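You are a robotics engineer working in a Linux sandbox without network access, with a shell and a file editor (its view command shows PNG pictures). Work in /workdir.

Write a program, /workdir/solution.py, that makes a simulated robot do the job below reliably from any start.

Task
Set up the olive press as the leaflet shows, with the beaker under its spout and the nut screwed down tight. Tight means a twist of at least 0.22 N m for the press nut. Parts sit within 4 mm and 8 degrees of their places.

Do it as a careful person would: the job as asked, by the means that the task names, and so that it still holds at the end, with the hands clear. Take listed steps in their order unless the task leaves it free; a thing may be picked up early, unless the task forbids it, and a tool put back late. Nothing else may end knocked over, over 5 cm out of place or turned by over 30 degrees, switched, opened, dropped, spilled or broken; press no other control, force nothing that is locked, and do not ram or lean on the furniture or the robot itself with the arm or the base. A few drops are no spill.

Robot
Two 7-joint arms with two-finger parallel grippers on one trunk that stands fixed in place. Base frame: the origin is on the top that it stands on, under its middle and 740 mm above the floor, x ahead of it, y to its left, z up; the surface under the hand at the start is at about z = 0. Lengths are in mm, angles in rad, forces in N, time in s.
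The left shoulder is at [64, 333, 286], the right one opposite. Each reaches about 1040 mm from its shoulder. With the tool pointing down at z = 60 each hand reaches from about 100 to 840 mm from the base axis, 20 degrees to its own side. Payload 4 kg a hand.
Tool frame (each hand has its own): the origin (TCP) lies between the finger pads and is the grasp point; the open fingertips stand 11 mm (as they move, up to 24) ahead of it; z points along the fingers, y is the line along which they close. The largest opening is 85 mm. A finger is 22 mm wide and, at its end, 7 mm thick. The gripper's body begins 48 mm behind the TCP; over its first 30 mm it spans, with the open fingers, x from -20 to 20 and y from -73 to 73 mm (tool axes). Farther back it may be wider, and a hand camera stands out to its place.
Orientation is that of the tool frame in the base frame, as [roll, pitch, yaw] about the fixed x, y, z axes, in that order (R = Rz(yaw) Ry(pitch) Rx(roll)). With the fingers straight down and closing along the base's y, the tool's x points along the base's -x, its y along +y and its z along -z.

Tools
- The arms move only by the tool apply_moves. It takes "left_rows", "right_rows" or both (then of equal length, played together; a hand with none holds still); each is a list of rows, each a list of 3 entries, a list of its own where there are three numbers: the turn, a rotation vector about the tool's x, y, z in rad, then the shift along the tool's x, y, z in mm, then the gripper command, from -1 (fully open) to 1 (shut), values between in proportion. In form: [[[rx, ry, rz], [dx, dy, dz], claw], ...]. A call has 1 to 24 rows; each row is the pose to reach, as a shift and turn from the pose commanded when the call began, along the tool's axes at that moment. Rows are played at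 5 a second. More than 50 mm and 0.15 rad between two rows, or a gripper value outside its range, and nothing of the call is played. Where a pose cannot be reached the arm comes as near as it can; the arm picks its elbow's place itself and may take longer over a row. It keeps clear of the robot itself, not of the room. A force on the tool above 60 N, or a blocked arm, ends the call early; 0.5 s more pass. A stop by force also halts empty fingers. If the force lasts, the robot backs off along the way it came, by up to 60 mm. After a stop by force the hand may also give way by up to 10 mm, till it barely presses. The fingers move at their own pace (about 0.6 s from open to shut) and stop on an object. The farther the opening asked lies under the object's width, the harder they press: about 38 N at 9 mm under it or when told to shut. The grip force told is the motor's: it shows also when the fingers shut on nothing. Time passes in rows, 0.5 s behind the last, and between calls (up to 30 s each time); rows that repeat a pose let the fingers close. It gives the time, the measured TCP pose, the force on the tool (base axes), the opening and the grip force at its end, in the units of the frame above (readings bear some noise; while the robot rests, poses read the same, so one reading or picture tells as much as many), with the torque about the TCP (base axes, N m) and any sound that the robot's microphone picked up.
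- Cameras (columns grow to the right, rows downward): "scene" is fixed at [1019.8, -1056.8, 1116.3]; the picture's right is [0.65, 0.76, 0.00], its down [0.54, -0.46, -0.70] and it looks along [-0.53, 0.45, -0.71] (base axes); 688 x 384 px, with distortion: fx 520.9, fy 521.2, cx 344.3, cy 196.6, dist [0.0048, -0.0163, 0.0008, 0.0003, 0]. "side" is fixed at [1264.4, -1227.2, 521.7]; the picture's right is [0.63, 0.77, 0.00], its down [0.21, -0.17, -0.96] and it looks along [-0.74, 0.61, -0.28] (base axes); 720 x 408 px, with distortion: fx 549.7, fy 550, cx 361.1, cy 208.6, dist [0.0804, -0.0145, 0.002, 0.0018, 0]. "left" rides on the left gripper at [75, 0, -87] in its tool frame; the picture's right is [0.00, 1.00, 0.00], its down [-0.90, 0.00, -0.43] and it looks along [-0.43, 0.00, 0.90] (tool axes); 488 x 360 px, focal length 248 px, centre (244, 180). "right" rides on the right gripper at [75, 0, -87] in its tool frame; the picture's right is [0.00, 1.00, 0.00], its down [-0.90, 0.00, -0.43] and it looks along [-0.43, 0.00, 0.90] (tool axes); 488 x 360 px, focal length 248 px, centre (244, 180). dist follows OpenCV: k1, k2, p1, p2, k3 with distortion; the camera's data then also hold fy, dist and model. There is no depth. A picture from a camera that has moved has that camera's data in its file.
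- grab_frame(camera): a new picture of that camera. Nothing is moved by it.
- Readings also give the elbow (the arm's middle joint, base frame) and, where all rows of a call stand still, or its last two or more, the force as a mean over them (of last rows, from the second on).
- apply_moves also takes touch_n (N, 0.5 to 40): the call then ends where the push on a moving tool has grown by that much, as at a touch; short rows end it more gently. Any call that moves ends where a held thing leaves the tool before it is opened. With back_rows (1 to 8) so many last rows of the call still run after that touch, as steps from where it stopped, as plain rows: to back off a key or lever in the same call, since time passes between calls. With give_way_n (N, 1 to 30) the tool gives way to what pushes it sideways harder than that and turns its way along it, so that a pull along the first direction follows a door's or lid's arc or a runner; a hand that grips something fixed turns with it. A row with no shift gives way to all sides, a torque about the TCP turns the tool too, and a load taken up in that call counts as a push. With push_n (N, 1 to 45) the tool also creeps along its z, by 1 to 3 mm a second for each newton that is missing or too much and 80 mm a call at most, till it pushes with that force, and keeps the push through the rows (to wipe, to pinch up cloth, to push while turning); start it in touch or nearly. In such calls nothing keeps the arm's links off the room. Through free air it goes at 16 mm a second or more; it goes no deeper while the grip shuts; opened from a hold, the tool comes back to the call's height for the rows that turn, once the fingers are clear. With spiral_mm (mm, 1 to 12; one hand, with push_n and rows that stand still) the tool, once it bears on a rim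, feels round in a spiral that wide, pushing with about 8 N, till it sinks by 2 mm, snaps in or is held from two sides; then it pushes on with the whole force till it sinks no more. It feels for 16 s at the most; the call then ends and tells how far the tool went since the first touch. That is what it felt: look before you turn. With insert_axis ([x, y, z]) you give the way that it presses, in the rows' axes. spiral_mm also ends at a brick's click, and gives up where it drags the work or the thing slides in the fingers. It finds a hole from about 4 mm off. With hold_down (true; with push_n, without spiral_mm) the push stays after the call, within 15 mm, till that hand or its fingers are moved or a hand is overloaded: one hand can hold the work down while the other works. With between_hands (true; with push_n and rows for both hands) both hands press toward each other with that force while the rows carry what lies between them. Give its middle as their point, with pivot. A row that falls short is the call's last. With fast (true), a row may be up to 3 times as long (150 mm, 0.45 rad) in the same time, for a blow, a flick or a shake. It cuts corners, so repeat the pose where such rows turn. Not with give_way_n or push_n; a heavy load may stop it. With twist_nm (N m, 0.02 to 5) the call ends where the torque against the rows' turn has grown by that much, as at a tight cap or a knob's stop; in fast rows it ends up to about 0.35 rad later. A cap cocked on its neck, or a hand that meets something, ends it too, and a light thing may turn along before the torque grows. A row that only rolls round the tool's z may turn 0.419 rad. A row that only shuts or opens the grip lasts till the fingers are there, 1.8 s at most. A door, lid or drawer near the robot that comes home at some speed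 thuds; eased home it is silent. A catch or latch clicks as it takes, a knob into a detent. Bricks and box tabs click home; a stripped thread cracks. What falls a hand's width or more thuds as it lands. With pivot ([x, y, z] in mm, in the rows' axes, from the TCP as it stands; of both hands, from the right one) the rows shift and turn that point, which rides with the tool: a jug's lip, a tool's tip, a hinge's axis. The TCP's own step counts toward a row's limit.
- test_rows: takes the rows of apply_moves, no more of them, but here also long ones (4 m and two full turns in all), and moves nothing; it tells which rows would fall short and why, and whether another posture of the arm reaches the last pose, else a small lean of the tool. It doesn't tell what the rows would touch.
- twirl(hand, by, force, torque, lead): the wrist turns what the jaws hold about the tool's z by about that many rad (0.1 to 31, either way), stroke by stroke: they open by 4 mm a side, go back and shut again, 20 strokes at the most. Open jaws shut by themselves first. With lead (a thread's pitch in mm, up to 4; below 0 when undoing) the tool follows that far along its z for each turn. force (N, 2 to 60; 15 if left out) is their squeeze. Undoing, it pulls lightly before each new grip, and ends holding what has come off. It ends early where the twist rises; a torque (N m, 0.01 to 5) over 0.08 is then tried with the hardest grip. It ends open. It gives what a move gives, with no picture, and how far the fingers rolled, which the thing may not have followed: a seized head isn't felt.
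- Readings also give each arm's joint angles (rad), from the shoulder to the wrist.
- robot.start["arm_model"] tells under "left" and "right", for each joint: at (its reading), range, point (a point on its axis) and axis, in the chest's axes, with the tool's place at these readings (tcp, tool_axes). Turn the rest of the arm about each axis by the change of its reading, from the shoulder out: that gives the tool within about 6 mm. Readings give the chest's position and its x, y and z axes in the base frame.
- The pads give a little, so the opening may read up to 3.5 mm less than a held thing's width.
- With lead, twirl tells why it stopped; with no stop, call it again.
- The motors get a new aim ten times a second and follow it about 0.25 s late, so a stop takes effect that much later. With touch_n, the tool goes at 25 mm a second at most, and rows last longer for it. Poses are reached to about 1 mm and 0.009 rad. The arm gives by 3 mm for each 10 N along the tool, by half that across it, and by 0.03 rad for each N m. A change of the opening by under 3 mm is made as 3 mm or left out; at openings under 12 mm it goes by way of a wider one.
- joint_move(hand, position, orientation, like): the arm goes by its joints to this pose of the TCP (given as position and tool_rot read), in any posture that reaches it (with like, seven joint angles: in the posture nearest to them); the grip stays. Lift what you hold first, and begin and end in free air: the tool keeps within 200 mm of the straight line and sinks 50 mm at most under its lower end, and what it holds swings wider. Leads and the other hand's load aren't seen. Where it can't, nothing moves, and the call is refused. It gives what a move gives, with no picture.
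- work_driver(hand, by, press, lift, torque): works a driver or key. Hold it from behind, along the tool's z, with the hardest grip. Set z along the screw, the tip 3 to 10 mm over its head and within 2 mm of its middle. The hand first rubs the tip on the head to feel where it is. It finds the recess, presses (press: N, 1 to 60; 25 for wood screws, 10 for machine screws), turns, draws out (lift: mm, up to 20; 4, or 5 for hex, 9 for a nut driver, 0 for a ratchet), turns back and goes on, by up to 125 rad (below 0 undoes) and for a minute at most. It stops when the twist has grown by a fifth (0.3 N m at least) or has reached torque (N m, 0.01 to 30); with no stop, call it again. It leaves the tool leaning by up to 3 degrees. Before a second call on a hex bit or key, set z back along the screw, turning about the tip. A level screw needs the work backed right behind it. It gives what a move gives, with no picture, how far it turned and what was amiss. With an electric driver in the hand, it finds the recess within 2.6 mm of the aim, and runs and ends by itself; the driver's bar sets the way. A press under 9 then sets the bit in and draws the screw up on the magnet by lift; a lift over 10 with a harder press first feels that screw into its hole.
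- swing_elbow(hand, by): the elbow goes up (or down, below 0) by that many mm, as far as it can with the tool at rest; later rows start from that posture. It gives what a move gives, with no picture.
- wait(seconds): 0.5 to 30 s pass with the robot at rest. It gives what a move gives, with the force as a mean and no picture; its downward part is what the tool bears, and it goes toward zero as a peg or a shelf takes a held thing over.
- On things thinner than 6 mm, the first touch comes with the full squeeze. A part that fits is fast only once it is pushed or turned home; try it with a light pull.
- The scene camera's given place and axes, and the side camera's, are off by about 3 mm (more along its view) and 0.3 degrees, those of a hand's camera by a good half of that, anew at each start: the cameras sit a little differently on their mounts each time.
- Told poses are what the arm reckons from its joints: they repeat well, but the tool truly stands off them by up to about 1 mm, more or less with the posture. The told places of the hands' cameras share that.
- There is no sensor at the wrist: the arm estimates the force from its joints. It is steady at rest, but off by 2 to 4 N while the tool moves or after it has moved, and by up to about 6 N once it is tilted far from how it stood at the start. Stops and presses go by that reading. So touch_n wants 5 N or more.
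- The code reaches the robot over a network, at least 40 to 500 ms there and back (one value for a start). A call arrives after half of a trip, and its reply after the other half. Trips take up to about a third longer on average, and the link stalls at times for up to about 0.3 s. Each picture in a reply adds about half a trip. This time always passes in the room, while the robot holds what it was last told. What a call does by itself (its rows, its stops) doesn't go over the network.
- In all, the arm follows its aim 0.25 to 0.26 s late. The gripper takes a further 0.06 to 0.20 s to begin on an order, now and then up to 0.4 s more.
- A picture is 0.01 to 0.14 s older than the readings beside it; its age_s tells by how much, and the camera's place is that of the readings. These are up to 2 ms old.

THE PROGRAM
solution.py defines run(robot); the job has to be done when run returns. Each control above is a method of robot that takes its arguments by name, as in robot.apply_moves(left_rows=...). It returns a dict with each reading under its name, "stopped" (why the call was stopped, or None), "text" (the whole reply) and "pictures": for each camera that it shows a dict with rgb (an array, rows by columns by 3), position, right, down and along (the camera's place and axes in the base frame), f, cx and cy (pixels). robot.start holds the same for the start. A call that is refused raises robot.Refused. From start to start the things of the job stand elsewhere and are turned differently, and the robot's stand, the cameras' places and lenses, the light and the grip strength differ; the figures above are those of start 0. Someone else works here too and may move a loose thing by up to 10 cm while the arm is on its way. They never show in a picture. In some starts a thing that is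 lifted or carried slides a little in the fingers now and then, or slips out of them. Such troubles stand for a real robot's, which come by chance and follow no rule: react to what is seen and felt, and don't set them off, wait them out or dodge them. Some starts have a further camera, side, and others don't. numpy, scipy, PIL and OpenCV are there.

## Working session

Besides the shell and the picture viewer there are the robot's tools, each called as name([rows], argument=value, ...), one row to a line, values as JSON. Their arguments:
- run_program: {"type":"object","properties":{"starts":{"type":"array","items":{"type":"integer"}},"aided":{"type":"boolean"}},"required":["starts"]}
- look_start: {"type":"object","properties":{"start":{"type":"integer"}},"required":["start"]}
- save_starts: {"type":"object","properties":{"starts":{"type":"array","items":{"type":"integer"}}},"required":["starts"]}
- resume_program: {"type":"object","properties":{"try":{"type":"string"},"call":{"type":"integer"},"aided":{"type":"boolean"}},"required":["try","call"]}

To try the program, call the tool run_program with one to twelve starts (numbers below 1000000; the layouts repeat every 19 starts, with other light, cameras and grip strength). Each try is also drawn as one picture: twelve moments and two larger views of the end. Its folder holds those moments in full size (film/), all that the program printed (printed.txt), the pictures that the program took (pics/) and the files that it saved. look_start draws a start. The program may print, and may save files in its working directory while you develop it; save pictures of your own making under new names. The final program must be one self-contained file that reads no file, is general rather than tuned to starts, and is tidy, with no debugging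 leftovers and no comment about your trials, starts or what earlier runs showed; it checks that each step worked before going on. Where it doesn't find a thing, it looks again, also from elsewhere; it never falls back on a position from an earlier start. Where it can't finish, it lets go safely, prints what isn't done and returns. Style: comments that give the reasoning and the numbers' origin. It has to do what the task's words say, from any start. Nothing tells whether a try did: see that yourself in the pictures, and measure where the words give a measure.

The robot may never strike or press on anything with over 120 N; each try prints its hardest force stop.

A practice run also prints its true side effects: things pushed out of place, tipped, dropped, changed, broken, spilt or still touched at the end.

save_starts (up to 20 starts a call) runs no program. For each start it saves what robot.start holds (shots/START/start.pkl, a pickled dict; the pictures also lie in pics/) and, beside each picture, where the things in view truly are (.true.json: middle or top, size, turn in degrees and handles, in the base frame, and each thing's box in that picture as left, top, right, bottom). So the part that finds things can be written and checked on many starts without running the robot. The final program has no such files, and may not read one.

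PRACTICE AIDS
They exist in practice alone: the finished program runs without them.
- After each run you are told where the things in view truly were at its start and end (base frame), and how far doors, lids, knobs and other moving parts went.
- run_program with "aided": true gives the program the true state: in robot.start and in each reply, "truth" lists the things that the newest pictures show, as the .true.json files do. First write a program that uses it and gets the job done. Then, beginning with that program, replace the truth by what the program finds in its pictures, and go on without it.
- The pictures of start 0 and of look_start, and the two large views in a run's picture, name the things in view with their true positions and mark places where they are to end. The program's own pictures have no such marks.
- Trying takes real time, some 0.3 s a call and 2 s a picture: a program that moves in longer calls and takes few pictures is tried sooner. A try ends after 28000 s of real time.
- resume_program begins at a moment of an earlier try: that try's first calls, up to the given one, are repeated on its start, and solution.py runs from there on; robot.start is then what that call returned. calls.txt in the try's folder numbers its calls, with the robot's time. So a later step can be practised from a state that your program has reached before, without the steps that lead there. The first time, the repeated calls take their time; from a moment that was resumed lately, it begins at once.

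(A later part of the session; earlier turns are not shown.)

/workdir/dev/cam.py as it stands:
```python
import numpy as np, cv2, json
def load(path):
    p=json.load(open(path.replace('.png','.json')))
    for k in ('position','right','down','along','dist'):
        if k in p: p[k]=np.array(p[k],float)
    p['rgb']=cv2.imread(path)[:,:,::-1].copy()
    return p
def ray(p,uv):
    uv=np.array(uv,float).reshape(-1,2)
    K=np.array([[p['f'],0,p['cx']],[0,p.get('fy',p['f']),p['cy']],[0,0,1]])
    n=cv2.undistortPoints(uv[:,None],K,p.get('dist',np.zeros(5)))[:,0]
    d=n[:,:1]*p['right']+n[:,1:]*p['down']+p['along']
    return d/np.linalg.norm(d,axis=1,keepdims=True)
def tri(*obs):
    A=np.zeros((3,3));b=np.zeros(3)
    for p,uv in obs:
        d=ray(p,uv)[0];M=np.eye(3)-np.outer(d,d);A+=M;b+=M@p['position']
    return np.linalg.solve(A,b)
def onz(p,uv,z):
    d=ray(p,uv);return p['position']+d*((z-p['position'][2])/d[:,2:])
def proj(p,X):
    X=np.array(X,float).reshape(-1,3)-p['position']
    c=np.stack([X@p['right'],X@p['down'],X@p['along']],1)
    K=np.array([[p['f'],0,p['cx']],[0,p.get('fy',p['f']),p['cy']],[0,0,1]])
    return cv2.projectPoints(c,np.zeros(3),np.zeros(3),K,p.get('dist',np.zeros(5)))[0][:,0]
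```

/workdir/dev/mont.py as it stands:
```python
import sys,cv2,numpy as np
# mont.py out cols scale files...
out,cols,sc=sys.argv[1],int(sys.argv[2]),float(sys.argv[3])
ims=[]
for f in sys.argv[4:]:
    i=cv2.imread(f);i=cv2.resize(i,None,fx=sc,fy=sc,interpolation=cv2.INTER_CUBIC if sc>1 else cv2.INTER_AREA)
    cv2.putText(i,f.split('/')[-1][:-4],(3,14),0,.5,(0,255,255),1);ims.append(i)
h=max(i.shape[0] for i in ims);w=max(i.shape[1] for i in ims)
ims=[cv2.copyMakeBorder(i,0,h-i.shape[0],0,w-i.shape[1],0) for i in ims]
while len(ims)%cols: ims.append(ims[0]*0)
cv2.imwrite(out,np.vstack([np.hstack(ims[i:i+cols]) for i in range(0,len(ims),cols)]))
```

```bash
cd /workdir; d=runs/003_start0; python3 dev/mont.py v/a.png 3 1.4 $d/{press0,press180,press270,pressside2,spindle,bask0,bask180,baskside,baskside2}.png; python3 dev/mont.py v/b.png 3 1.4 $d/{mat0,stap0,stap90,stapside,stapside2,disc0,discside,beak0,baskside3}.png;python3 dev/mont.py v/c.png 3 1.4 $d/{plate0,plate90,plateside,nut0,nut90,block0}.png
```

```text
(no output)
```

View /workdir/v/a.png

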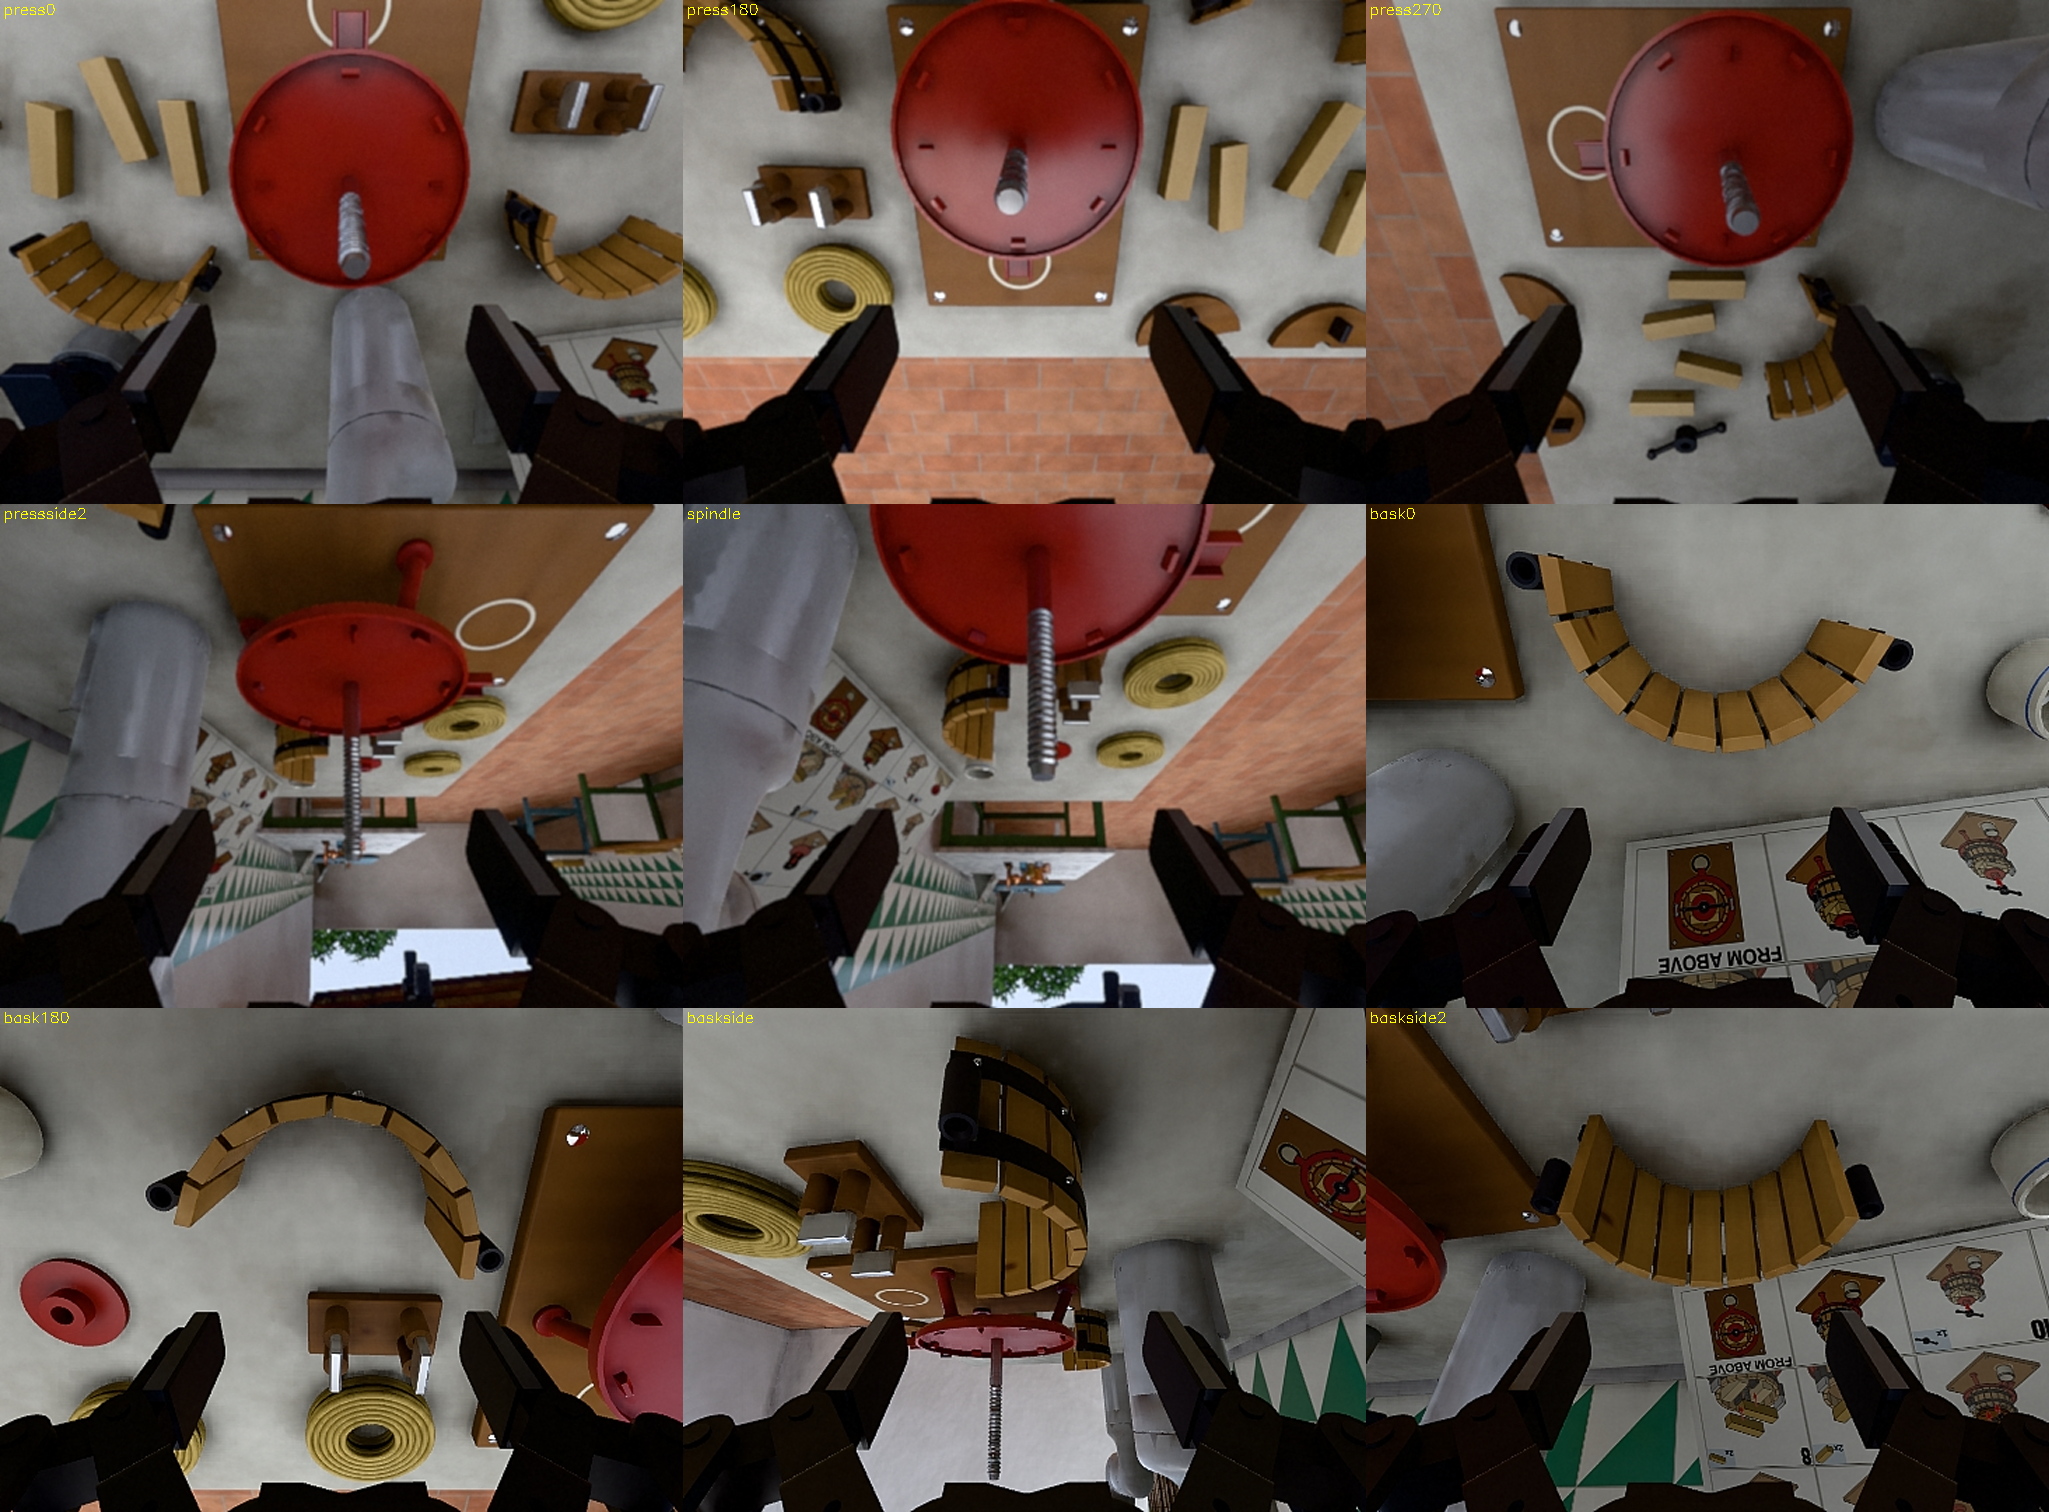

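View /workdir/v/b.png

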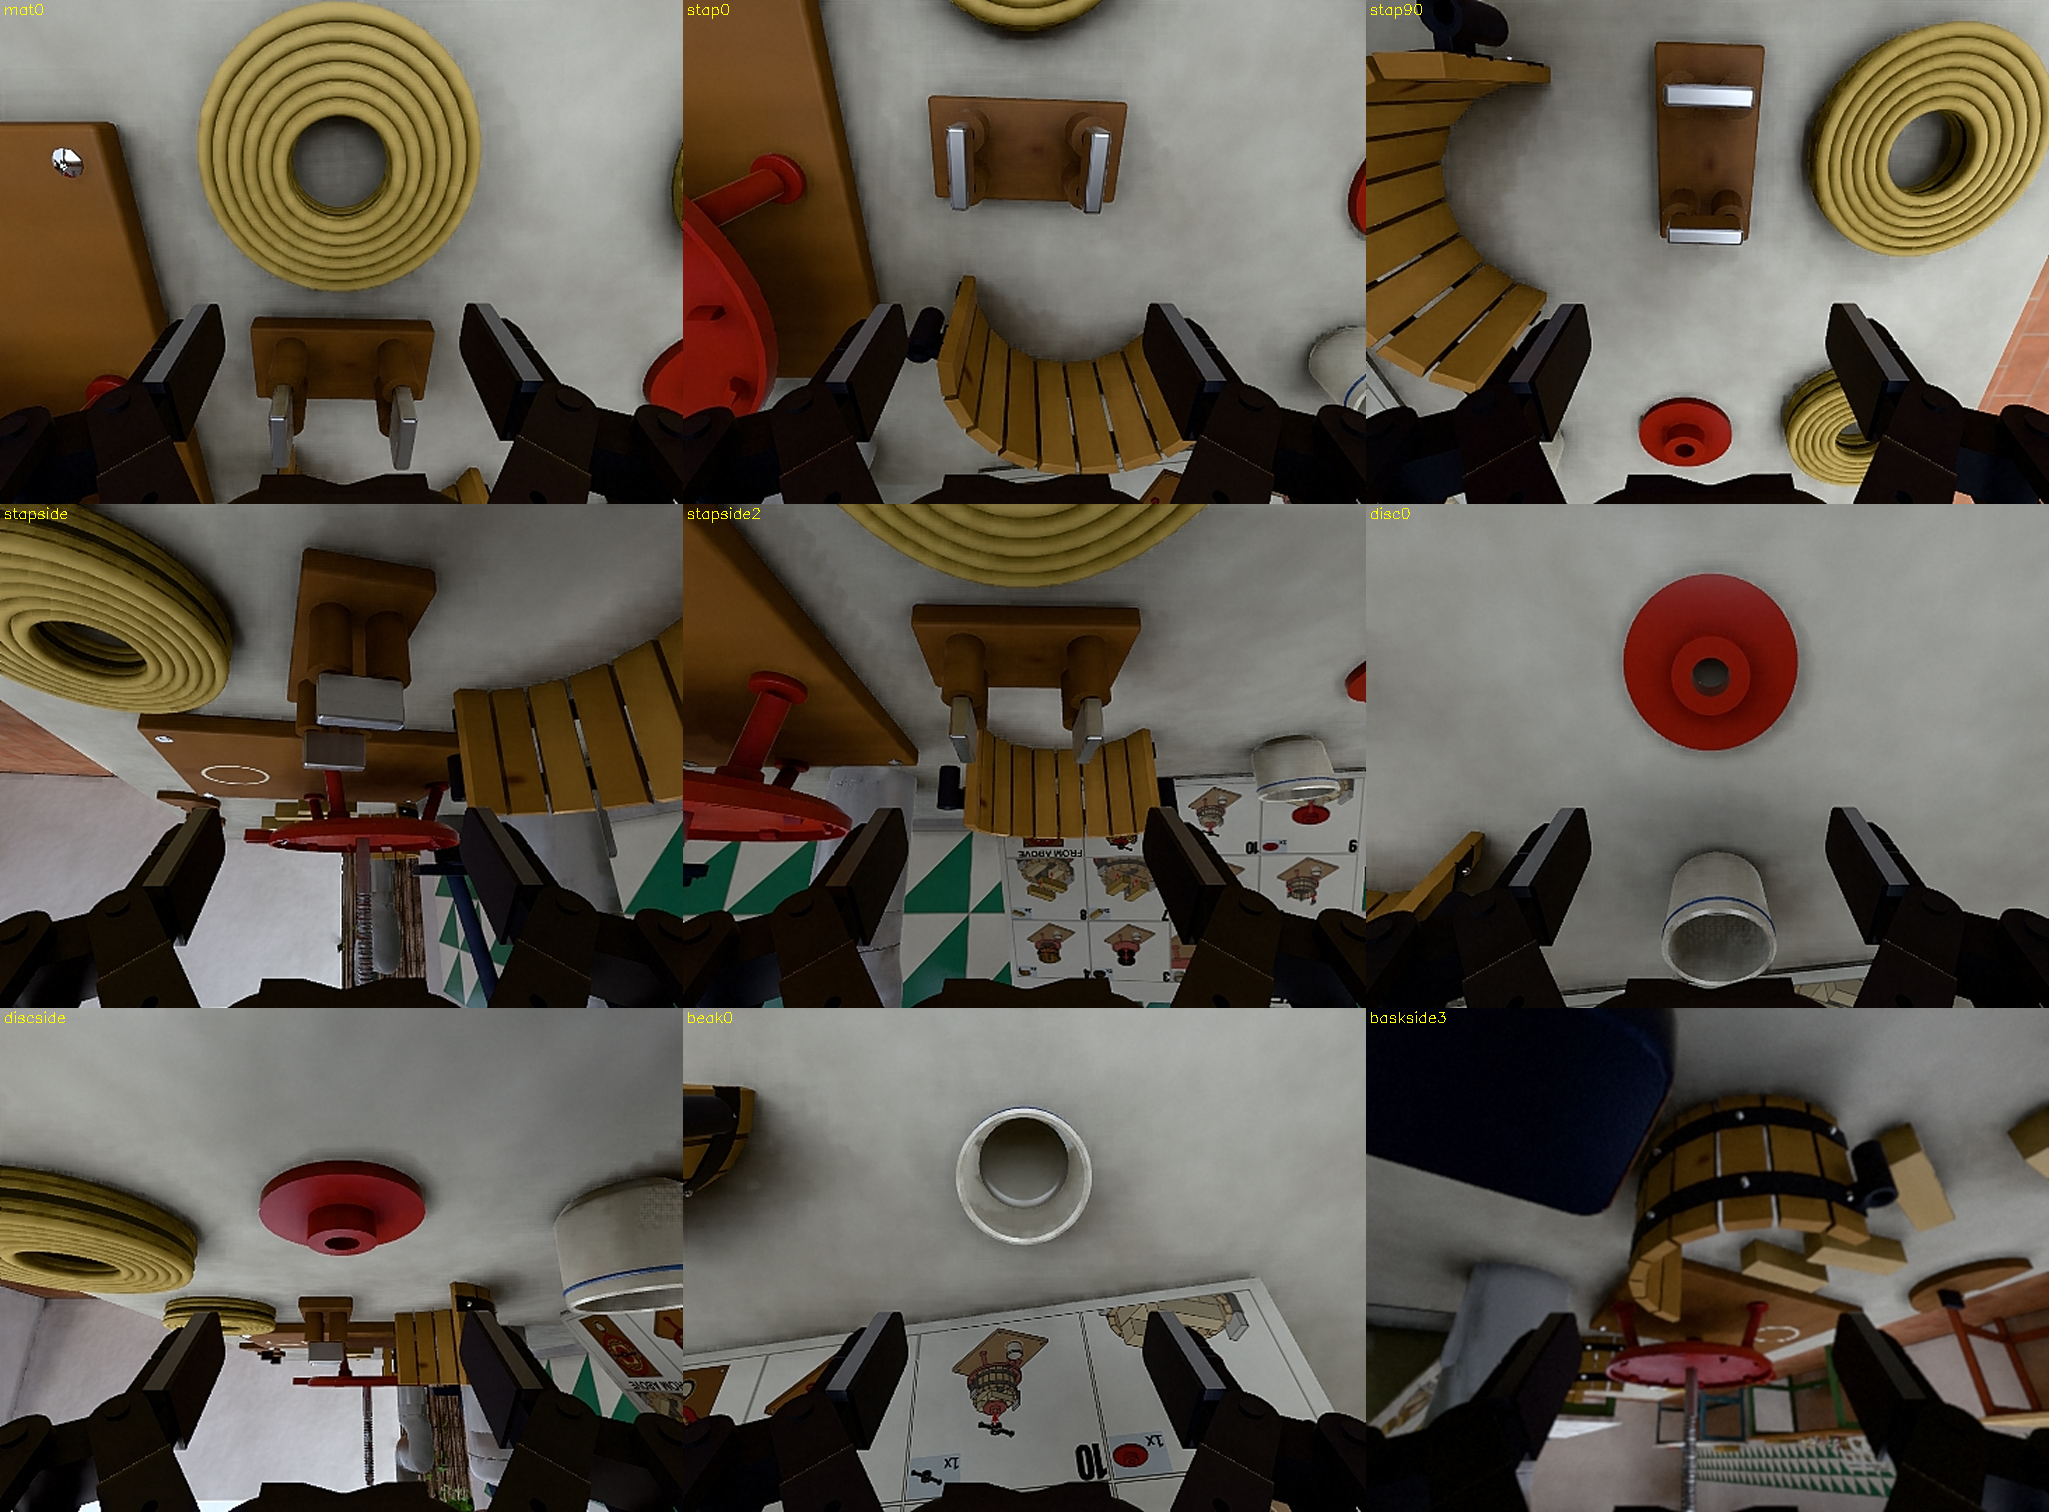

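View /workdir/v/c.png

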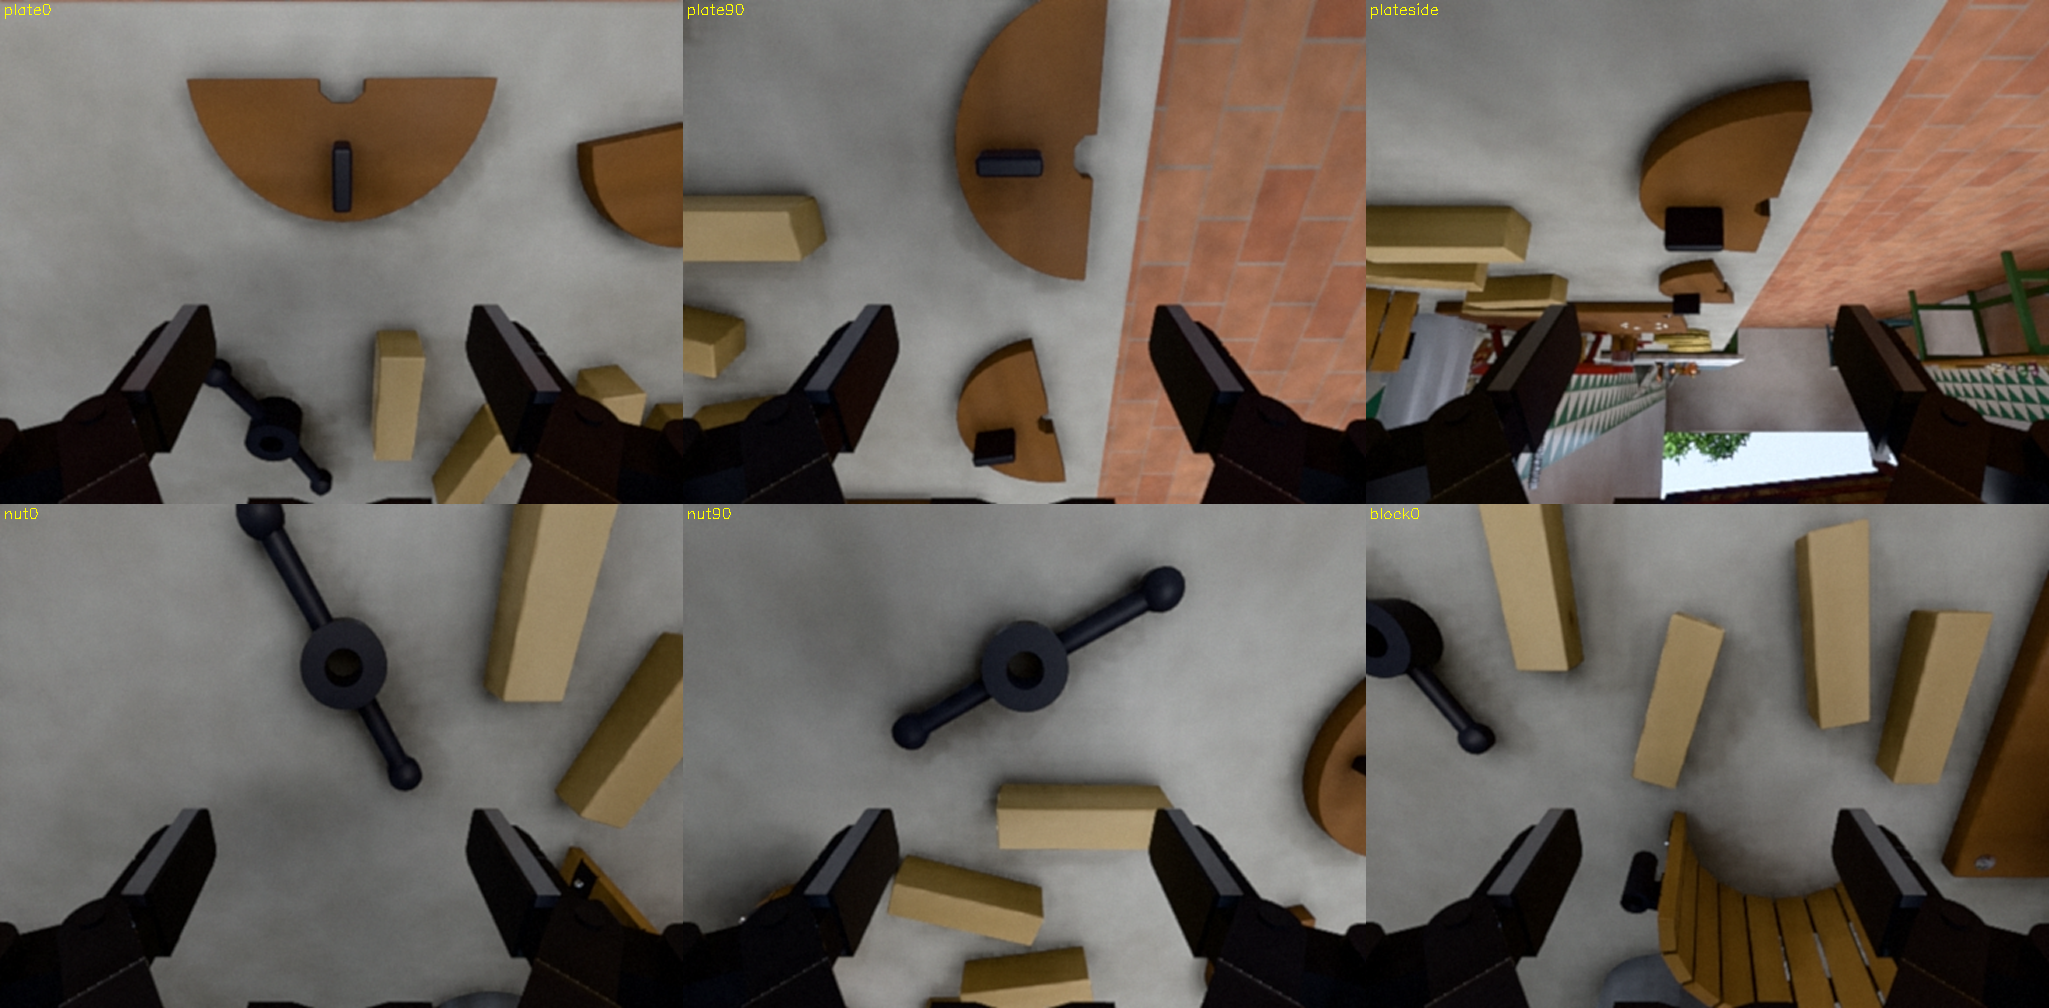

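```bash
cd /workdir; cat > dev/zoom.py <<'E'
import cv2,numpy as np
def zoom(rgb,x0,y0,x1,y1,k,gamma=1.0,pts=None,grid=10):
    im=rgb[y0:y1,x0:x1,::-1].astype(np.float32)/255
    im=(np.clip(cv2.resize(im,None,fx=k,fy=k,interpolation=cv2.INTER_CUBIC),0,1)**gamma*255).astype(np.uint8)
    im=np.ascontiguousarray(im)
    if grid:
        for x in range(-(-x0//grid)*grid,x1,grid):
            X=int((x-x0+.5)*k);cv2.line(im,(X,0),(X,6),(0,255,255))
            if x%(2*grid)==0: cv2.putText(im,str(x),(X-10,18),0,.35,(0,255,255))
        for y in range(-(-y0//grid)*grid,y1,grid):
            Y=int((y-y0+.5)*k);cv2.line(im,(0,Y),(6,Y),(0,255,255))
            if y%(2*grid)==0: cv2.putText(im,str(y),(8,Y+4),0,.35,(0,255,255))
    if pts is not None:
        for u,v in pts:
            if np.isfinite(u+v) and abs(u)+abs(v)<5000:
                cv2.circle(im,(int(round(((u-x0+.5)*k-.5)*16)),int(round(((v-y0+.5)*k-.5)*16))),14,(0,255,0),-1,cv2.LINE_AA,4)
    return im
E
cd dev; python3 -c "
from cam import *;from zoom import *
ims=[]
for f in ['../runs/003_start0/disc0.png','../runs/003_start0/nut90.png']:
    p=load(f)
    q=dict(position=np.array([75,0,-87.]),right=np.array([0,1.,0]),down=np.array([-.9018,0,-.4322]),along=np.array([-.4322,0,.9018]),f=248.5,cx=243.5,cy=179.5)
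    X=[(x,s*y,z) for s in (1,-1) for x in (-11,11) for y in (42.65,50) for z in (11,-26.5)]
    ims.append(zoom(p['rgb'],0,200,488,360,4,.5,proj(q,X)))
cv2.imwrite('../v/a.png',np.vstack(ims))
"
```

```text
(no output)
```

View /workdir/v/a.png

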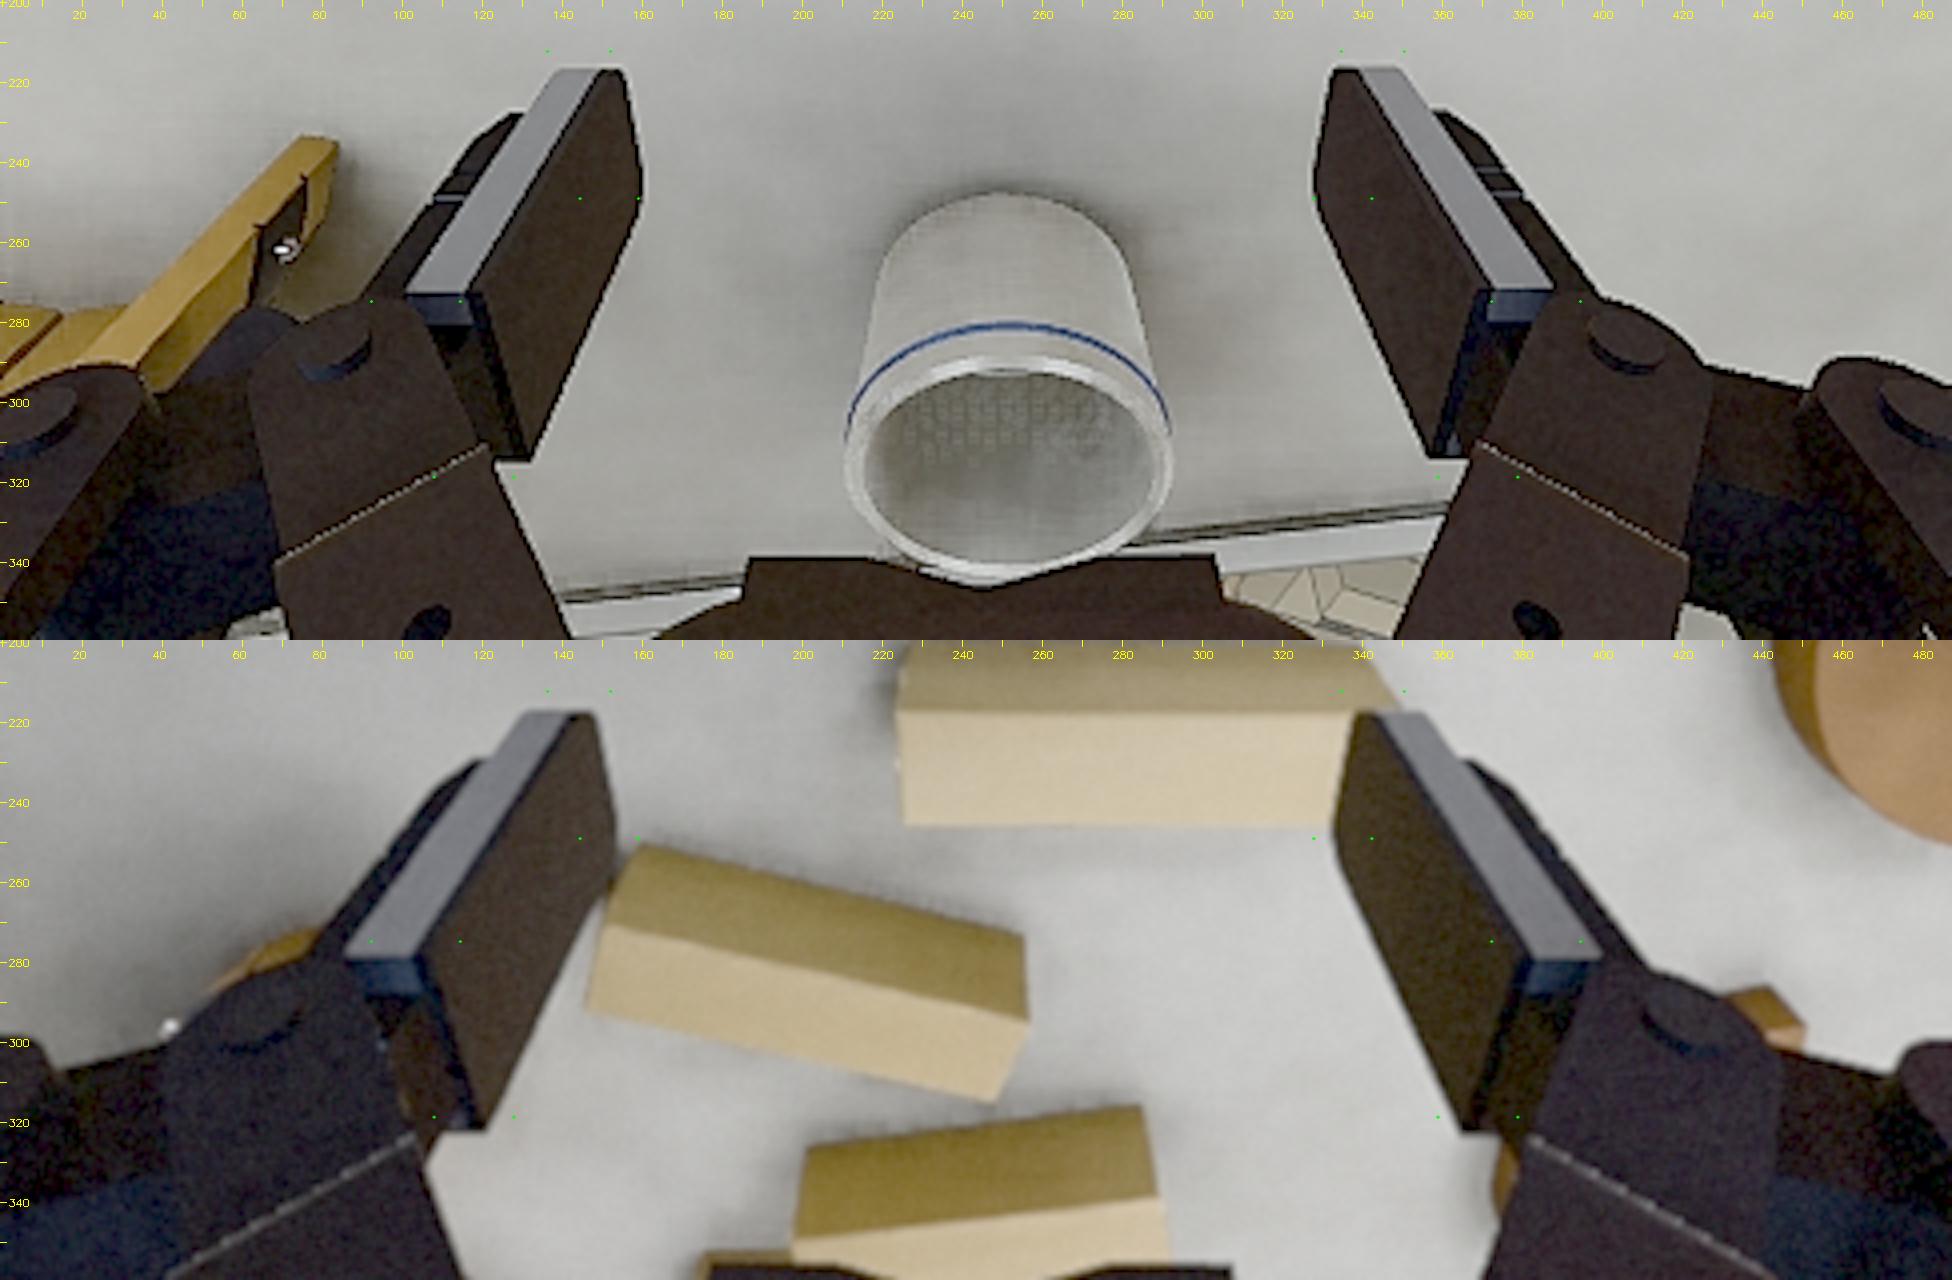

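```bash
cd /workdir; cat > dev/eng.py <<'E'
# measuring engine (development only)
import numpy as np, cv2, json
from scipy.spatial.transform import Rotation as Rot
from scipy.optimize import least_squares
def pose(x=0,y=0,z=0,yaw=0,R=None):
    T=np.eye(4);T[:3,3]=x,y,z
    T[:3,:3]=Rot.from_euler('z',yaw,degrees=True).as_matrix() if R is None else R
    return T
def tw(v):
    return pose(*v[:3],R=Rot.from_rotvec(v[3:6]).as_matrix())
def ap(T,X): return X@T[:3,:3].T+T[:3,3]
def prism(poly,z0,z1,T=np.eye(4),c=None):
    P=np.array(poly,float);n=len(P);c=P.mean(0) if c is None else c
    V=np.vstack([np.c_[P,np.full(n,z0)],np.c_[P,np.full(n,z1)],[[*c,z0],[*c,z1]]])
    i=np.arange(n);j=(i+1)%n
    F=np.vstack([np.c_[i,j,j+n],np.c_[i,j+n,i+n],np.c_[j,i,np.full(n,2*n)],np.c_[i+n,j+n,np.full(n,2*n+1)]])
    return ap(T,V),F
def box(x0,x1,y0,y1,z0,z1,T=np.eye(4)):
    return prism([(x0,y0),(x1,y0),(x1,y1),(x0,y1)],z0,z1,T)
def lathe(prof,n=48,T=np.eye(4)):
    P=np.array(prof,float);m=len(P);a=np.arange(n)*2*np.pi/n
    r=np.maximum(P[:,0],1e-3)*(1+(np.pi/n)**2/3)
    V=np.stack([np.outer(r,np.cos(a)),np.outer(r,np.sin(a)),np.outer(P[:,1],np.ones(n))],-1).reshape(-1,3)
    k,i=np.mgrid[:m,:n].reshape(2,-1);K=(k+1)%m;j=(i+1)%n
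    F=np.vstack([np.c_[k*n+i,k*n+j,K*n+j],np.c_[k*n+i,K*n+j,K*n+i]])
    return ap(T,V),F
def tube(r0,r1,z0,z1,n=32,T=np.eye(4)): return lathe([(r0,z0),(r1,z0),(r1,z1),(r0,z1)],n,T)
def join(parts):
    o=np.cumsum([0]+[len(v) for v,f in parts])
    return np.vstack([v for v,f in parts]),np.vstack([f+k for (v,f),k in zip(parts,o)])
def edges(F):
    d={}
    for t,f in enumerate(F):
        for a,b in ((f[0],f[1]),(f[1],f[2]),(f[2],f[0])): d.setdefault((min(a,b),max(a,b)),[]).append(t)
    return np.array([(*k,*v) for k,v in d.items() if len(v)==2])
CAMT=pose(75,0,-87,R=np.array([[0,1,0],[-.9018,0,-.4322],[-.4322,0,.9018]]).T)
CAMT[:3,:3]=Rot.from_matrix(CAMT[:3,:3]).as_matrix()
def loadp(path):
    p=json.load(open(path.replace('.png','.json')))
    R=Rot.from_matrix(np.array([p['right'],p['down'],p['along']]).T).as_matrix()
    rgb=cv2.imread(path)[:,:,::-1].copy()
    return dict(T=pose(*p['position'],R=R),rgb=rgb,f=p['f'],c=np.array([p['cx']-.5,p['cy']-.5]),im=cv2.GaussianBlur(np.sqrt(rgb.astype(np.float32))*16,(0,0),.6),name=path.split('/')[-1][:-4])
def prj(p,C): return C[:,:2]/C[:,2:]*p['f']+p['c']
def samples(p,C,F,E,step=2.5,sharp=.75):
    """C vertices in the camera frame -> (a,b,t) of visible edge samples"""
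    N=np.cross(C[F[:,1]]-C[F[:,0]],C[F[:,2]]-C[F[:,0]]);N/=np.linalg.norm(N,axis=1,keepdims=True)+1e-12
    fr=(N*C[F[:,0]]).sum(1)<0
    f1,f2=fr[E[:,2]],fr[E[:,3]]
    k=((f1!=f2)|(f1&f2&((N[E[:,2]]*N[E[:,3]]).sum(1)<sharp)))&(C[E[:,0],2]>20)&(C[E[:,1],2]>20)
    E=E[k];U=prj(p,C);L=np.linalg.norm(U[E[:,0]]-U[E[:,1]],axis=1);cs=np.cumsum(L)
    s=np.arange(step/2,cs[-1],step);e=np.searchsorted(cs,s);t=1-(cs[e]-s)/L[e]
    a,b=E[e,0],E[e,1];X=C[a]+(C[b]-C[a])*t[:,None];u=prj(p,X)
    k=(u[:,0]>3)&(u[:,0]<484)&(u[:,1]>3)&(u[:,1]<356)
    a,b,t,X,u=a[k],b[k],t[k],X[k],u[k]
    G=F[fr];A,B,D=C[G[:,0]],C[G[:,1]],C[G[:,2]]
    hit=(X@np.cross(A,B).T<=0)&(X@np.cross(B,D).T<=0)&(X@np.cross(D,A).T<=0)&(X@N[fr].T<(N[fr]*A).sum(1)-.15)
    k=~hit.any(1)
    a,b,t,u=a[k],b[k],t[k],u[k]
    d=U[b]-U[a];n=np.c_[d[:,1],-d[:,0]];n/=np.linalg.norm(n,axis=1,keepdims=True)
    return a,b,t,u,n
def search(p,u,n,rng,thr=4):
    s=np.arange(-rng-1,rng+1.01,.5)
    tang=np.c_[-n[:,1],n[:,0]]
    pr=0
    for o in (-1,0,1):
        q=((u+o*tang)[:,None]+n[:,None]*s[None,:,None]).astype(np.float32)
        pr=pr+cv2.remap(p['im'],q[...,0],q[...,1],cv2.INTER_CUBIC,borderMode=cv2.BORDER_REPLICATE)/3
    g=np.linalg.norm(pr[:,2:]-pr[:,:-2],axis=2);s=s[1:-1]
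    c=g[:,1:-1];pk=(c>=g[:,:-2])&(c>g[:,2:])&(c>thr)
    sc=np.where(pk,np.sqrt(c)*np.exp(-.5*(s[1:-1]/(rng*.7))**2),0);i=sc.argmax(1);r=np.arange(len(u))
    l,m,h=g[r,i],g[r,i+1],g[r,i+2]
    off=s[i+1]+.5*.5*(l-h)/np.minimum(l-2*m+h,-1e-6)
    return off,sc[r,i]>0,m
FM=np.zeros((360,488),np.uint8)
cv2.fillPoly(FM,[np.array([(125,211),(162,211),(166,250),(140,330),(350,330),(322,250),(326,211),(364,211),(420,270),(488,280),(488,360),(0,360),(0,280),(70,270)])],1)
def free(u):
    q=u.round().astype(int);return FM[q[:,1],q[:,0]]==0
E
cat > dev/meas.py <<'E'
from eng import *
from zoom import zoom
import sys,pickle
D='../runs/003_start0/'
def m_block(q): return [box(-42,42,-12,12,0,24)]
def m_disc(q): return [lathe([(q['d_hole'],0),(38,0),(38,q['d_t']),(q['d_hub'],q['d_t']),(q['d_hub'],18),(q['d_hole'],18)])]
def m_plate(q):
    R,g,w,h,h2,w2=q['p_R'],q['p_g'],q['p_nw'],q['p_nh'],q['p_nh2'],q['p_nw2']
    a0=np.arcsin(g/R);a=np.linspace(-np.pi/2+a0,np.pi/2-a0,25)
    poly=[(R*np.cos(t),R*np.sin(t)) for t in a]+[(g,w),(h,w),(h2,w2),(h2,-w2),(h,-w),(g,-w)]
    return [prism(poly,0,q['p_t'],c=(40,0)),box(q['f_0'],q['f_1'],-q['f_w'],q['f_w'],q['p_t'],32)]
RX=lambda z:pose(0,0,z,R=Rot.from_euler('y',90,degrees=True).as_matrix())
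def m_nut(q):
    o=[tube(q['n_hole'],q['n_hub'],0,22)]
    for s in (0,180):
        a=np.radians(np.linspace(-90+np.degrees(np.arccos(q['n_bar']/q['n_ball']))*0+35,90,8));r=q['n_ball'];c=q['n_c']
        o.append(lathe([(0,16),(q['n_bar'],16),(q['n_bar'],c+r*np.sin(a[0]))]+[(r*np.cos(t),c+r*np.sin(t)) for t in a[1:]],16,pose(yaw=s)@RX(q['n_z'])))
    return o
def m_basket(q):
    o=[]
    for i in range(9):
        o.append(box(q['b_in'],q['b_out'],-q['b_w'],q['b_w'],0,80,pose(yaw=(i-4)*q['b_p'])))
    for s in (1,-1): o.append(tube(q['l_in'],q['l_out'],q['l_0'],q['l_1'],20,pose(q['l_x'],s*q['l_y'])))
    return o
def m_rest(q):
    o=[box(-26,26,-50,50,0,q['r_t'])]
    for s in (1,-1):
        o.append(box(-17,17,s*28-4,s*28+4,q['s_0'],60))
        for t in (1,-1): o.append(tube(q['r_in'],q['r_out'],q['r_t'],40,20,pose(t*q['r_x'],s*28)))
    return o
def m_mat(q):
    a,b,r=q['m_in'],q['m_out'],q['m_r']
    t=np.radians([0,30,60,90]);c,s=np.cos(t),np.sin(t);h=23
    P=list(zip(b-r+r*s,r-r*c))+list(zip(b-r+r*c,h-r+r*s))+list(zip(a+r-r*s,h-r+r*c))+list(zip(a+r-r*c,r-r*s))
    return [lathe(P)]
def m_beaker(q): return [lathe([(0,0),(q['k_b']-3,0),(q['k_b'],3),(q['k_o'],46),(q['k_i'],46),(q['k_i']-1,4),(0,4)])]
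def m_press(q):
    o=[box(q['B_0'],q['B_1'],-q['B_w'],q['B_w'],0,q['B_t'])]
    o.append(lathe([(0,q['T_0']),(q['T_R'],q['T_0']),(q['T_R'],q['T_2']),(q['T_r'],q['T_2']),(q['T_r'],q['T_1']),(0,q['T_1'])],64))
    o.append(lathe([(0,q['T_1']),(q['S_r'],q['T_1']),(q['S_r'],q['S_c']),(q['S_r2'],q['S_t']),(0,q['S_t'])],20))
    o.append(tube(q['R_0'],q['R_1'],q['B_t'],q['B_t']+.2,32,pose(q['R_x'])))
    o.append(box(q['T_R']-1,q['P_x'],-q['P_w'],q['P_w'],q['P_0'],q['P_1']))
    for a in (0,180,q['U_a'],-q['U_a'],180+q['U_a'],180-q['U_a']):
        o.append(box(q['U_0'],q['U_1'],-q['U_w'],q['U_w'],q['T_1'],q['U_t'],pose(yaw=a)))
    for s in (1,-1): o.append(box(-q['V_x'],q['V_x'],s*q['V_y']-q['V_w'],s*q['V_y']+q['V_w'],q['T_1'],q['V_t']))
    return o
Q=dict(d_hole=7.5,d_t=6,d_hub=16,p_R=61,p_g=2,p_nw=9,p_nh=7,p_nh2=11,p_nw2=4,p_t=10,f_0=22,f_1=46,f_w=4,n_hole=7,n_hub=17,n_bar=4.5,n_ball=7.5,n_c=58.5,n_z=12,
 b_in=63,b_out=71,b_w=10,b_p=19,l_in=5,l_out=8,l_0=32,l_1=66,l_x=11,l_y=81,r_t=10,s_0=40,r_in=4,r_out=9,r_x=11,m_in=20,m_out=57,m_r=3,k_b=26,k_o=28,k_i=24.5,
 B_0=-100,B_1=185,B_w=100,B_t=12,T_0=60,T_1=66,T_2=72,T_R=94,T_r=90,S_r=6.5,S_c=204,S_r2=4.5,S_t=210,R_0=30,R_1=33,R_x=127,P_x=116,P_w=12,P_0=60,P_1=68,U_a=55,U_0=75,U_1=80,U_w=6,U_t=72,V_x=1.5,V_y=70,V_w=6,V_t=72)
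RP='mat0 mat90 mat180 mat270 stap0 stap90 stap180 stap270 bask0 bask90 bask180 bask270 disc0 disc180 beak0 beak180 discside stapside stapside2 baskside baskside2'.split()
LP='press0 press180 press270 spindle pressside2 plate0 plate90 plate180 plate270 nut0 nut90 nut180 plateside baskside3 block0 block180'.split()
OBJ=[(m_mat,[412,-502,0],'mat0 mat90 mat180 mat270 stap90'),(m_rest,[300,-502,-2],'stap0 stap90 stap180 stap270 stapside stapside2 mat0'),
 (m_basket,[174+39*.98,-526-39*.21,168],'bask0 bask90 bask180 bask270 baskside2 stapside2'),(m_disc,[283,-729,0],'disc0 disc180 discside stap90 bask180'),(m_beaker,[157,-734,0],'beak0 beak180 disc0'),
 (m_press,[237,-296,0],'press0 press180 press270 spindle pressside2 baskside stapside'),
 (m_plate,[463+31.5,68,180],'plate0 plate90 plate180 plate270 plateside'),(m_nut,[291,111,30],'nut0 nut90 nut180 plate0'),
 (m_block,[320,36,0],'block0 block180 nut0 nut90 press0'),(m_block,[259,-23,-18],'block0 block180 nut90 press0'),(m_block,[293,-98,11],'block0 block180 press0 press180'),(m_block,[261,-149,0],'block0 block180 press0 press180')]
if __name__=='__main__':
  P={n:loadp(D+n+'.png') for n in RP+LP};names=list(P);keys=list(Q)
  x0=np.r_[np.zeros(12),np.zeros(6*len(names)),np.ravel([o[1] for o in OBJ]),[Q[k] for k in keys]]
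  sig=np.r_[[3,3,3,.003,.003,.003]*2,[.5,.5,.5,.001,.001,.001]*len(names),[3,3,3]*len(OBJ),[3]*len(keys)]
  i1=12+6*len(names);i2=i1+3*len(OBJ)
  def camT(x,n):
      k=0 if n in RP else 6;j=12+6*names.index(n)
      return P[n]['T']@tw(x[k:k+6])@tw(x[j:j+6])
  def verts(x,i):
      V,F=join(OBJ[i][0](dict(zip(keys,x[i2:]))));a=x[i1+3*i:i1+3*i+3]
      return ap(pose(a[0],a[1],0,a[2]),V),F
  EE=[edges(verts(x0,i)[1]) for i in range(len(OBJ))]
  x=x0.copy()
  for it,rng in enumerate([8,8,6,6,5,4,4,3,3,2,2,2,1.5,1.5]):
      H=np.diag(1/sig**2);g=(x0-x)/sig**2;st=[];vis={}
      for i,o in enumerate(OBJ):
          V,F=verts(x,i);dV={}
          for j in list(range(i1+3*i,i1+3*i+3))+list(range(i2,len(x))):
              y=x.copy();y[j]+=1e-3;W=verts(y,i)[0]
              if np.abs(W-V).max()>0: dV[j]=W
          for n in o[2].split():
              p=P[n];Ti=np.linalg.inv(camT(x,n));C=ap(Ti,V)
              a,b,t,u,nn=samples(p,C,F,EE[i]);k=free(u);a,b,t,u,nn=a[k],b[k],t[k],u[k],nn[k]
              vis[(i,n)]=u
              off,ok,m=search(p,u,nn,rng);a,b,t,u,nn,off=[z[ok] for z in (a,b,t,u,nn,off)]
              def res(W,Ti): return ((prj(p,ap(Ti,W[a]+(W[b]-W[a])*t[:,None]))-u)*nn).sum(1)
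              J=np.zeros((len(a),len(x)))
              for j,W in dV.items(): J[:,j]=res(W,Ti)/1e-3
              k=0 if n in RP else 6;jj=12+6*names.index(n)
              for j in list(range(k,k+6))+list(range(jj,jj+6)):
                  y=x.copy();y[j]+=1e-5;J[:,j]=res(V,np.linalg.inv(camT(y,n)))/1e-5
              w=1/(1+(off/(rng*.3))**2)/(rng*.8)**2
              H+=J.T@(J*w[:,None]);g+=J.T@(w*off);st.append(np.median(np.abs(off)))
      x=x+np.linalg.solve(H,g)
  print(np.round(np.mean(st),2));np.set_printoptions(suppress=True,precision=4,linewidth=150)
  print(x[:6],x[6:12]);print(x[i1:i2].reshape(-1,3).round(1).tolist());sd=np.sqrt(np.diag(np.linalg.inv(H)))
  print(', '.join(f'{k}={v:.1f}' for k,v in zip(keys,x[i2:])));print('pose corr rms',x[12:i1].reshape(-1,6).std(0))
  pickle.dump((x,vis,{n:camT(x,n) for n in names}),open('meas.pkl','wb'))
E
cat > dev/showm.py <<'E'
import sys,pickle
from eng import *;from zoom import zoom
x,vis,T=pickle.load(open('meas.pkl','rb'));ims=[]
for a in sys.argv[1:]:
    i,n=a.split(':');u=vis[(int(i),n)];p=loadp('../runs/003_start0/'+n+'.png')
    lo=np.maximum(u.min(0)-8,0).astype(int);hi=np.minimum(u.max(0)+8,[488,360]).astype(int)
    k=min(660/(hi[0]-lo[0]),520/(hi[1]-lo[1]));im=zoom(p['rgb'],lo[0],lo[1],hi[0],hi[1],k,.7,u,0)
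    ims.append(cv2.copyMakeBorder(im,0,522-im.shape[0],0,662-im.shape[1],0))
while len(ims)%3: ims.append(ims[0]*0)
cv2.imwrite('../v/a.png',np.vstack([np.hstack(ims[i:i+3]) for i in range(0,len(ims),3)]))
E
cd dev; time python3 meas.py; python3 showm.py 1:stapside 2:bask180 2:baskside2 5:press0 5:press180 5:spindle 6:plate90 7:nut90 0:mat0
```

```text
Traceback (most recent call last):
  File "/workdir/dev/meas.py", line 81, in <module>
    off,ok,m=search(p,u,nn,rng);a,b,t,u,nn,off=[z[ok] for z in (a,b,t,u,nn,off)]
             ~~~~~~^^^^^^^^^^^^
  File "/workdir/dev/eng.py", line 67, in search
    pr=pr+cv2.remap(p['im'],q[...,0],q[...,1],cv2.INTER_CUBIC,borderMode=cv2.BORDER_REPLICATE)/3
          ~~~~~~~~~^^^^^^^^^^^^^^^^^^^^^^^^^^^^^^^^^^^^^^^^^^^^^^^^^^^^^^^^^^^^^^^^^^^^^^^^^^^
cv2.error: OpenCV(4.12.0) /io/opencv/modules/imgproc/src/imgwarp.cpp:1703: error: (-215:Assertion failed) !_map1.empty() in function 'remap'


real	0m2.586s
user	0m4.104s
sys	0m0.255s
Traceback (most recent call last):
  File "/workdir/dev/showm.py", line 3, in <module>
    x,vis,T=pickle.load(open('meas.pkl','rb'));ims=[]
                        ~~~~^^^^^^^^^^^^^^^^^
FileNotFoundError: [Errno 2] No such file or directory: 'meas.pkl'
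```

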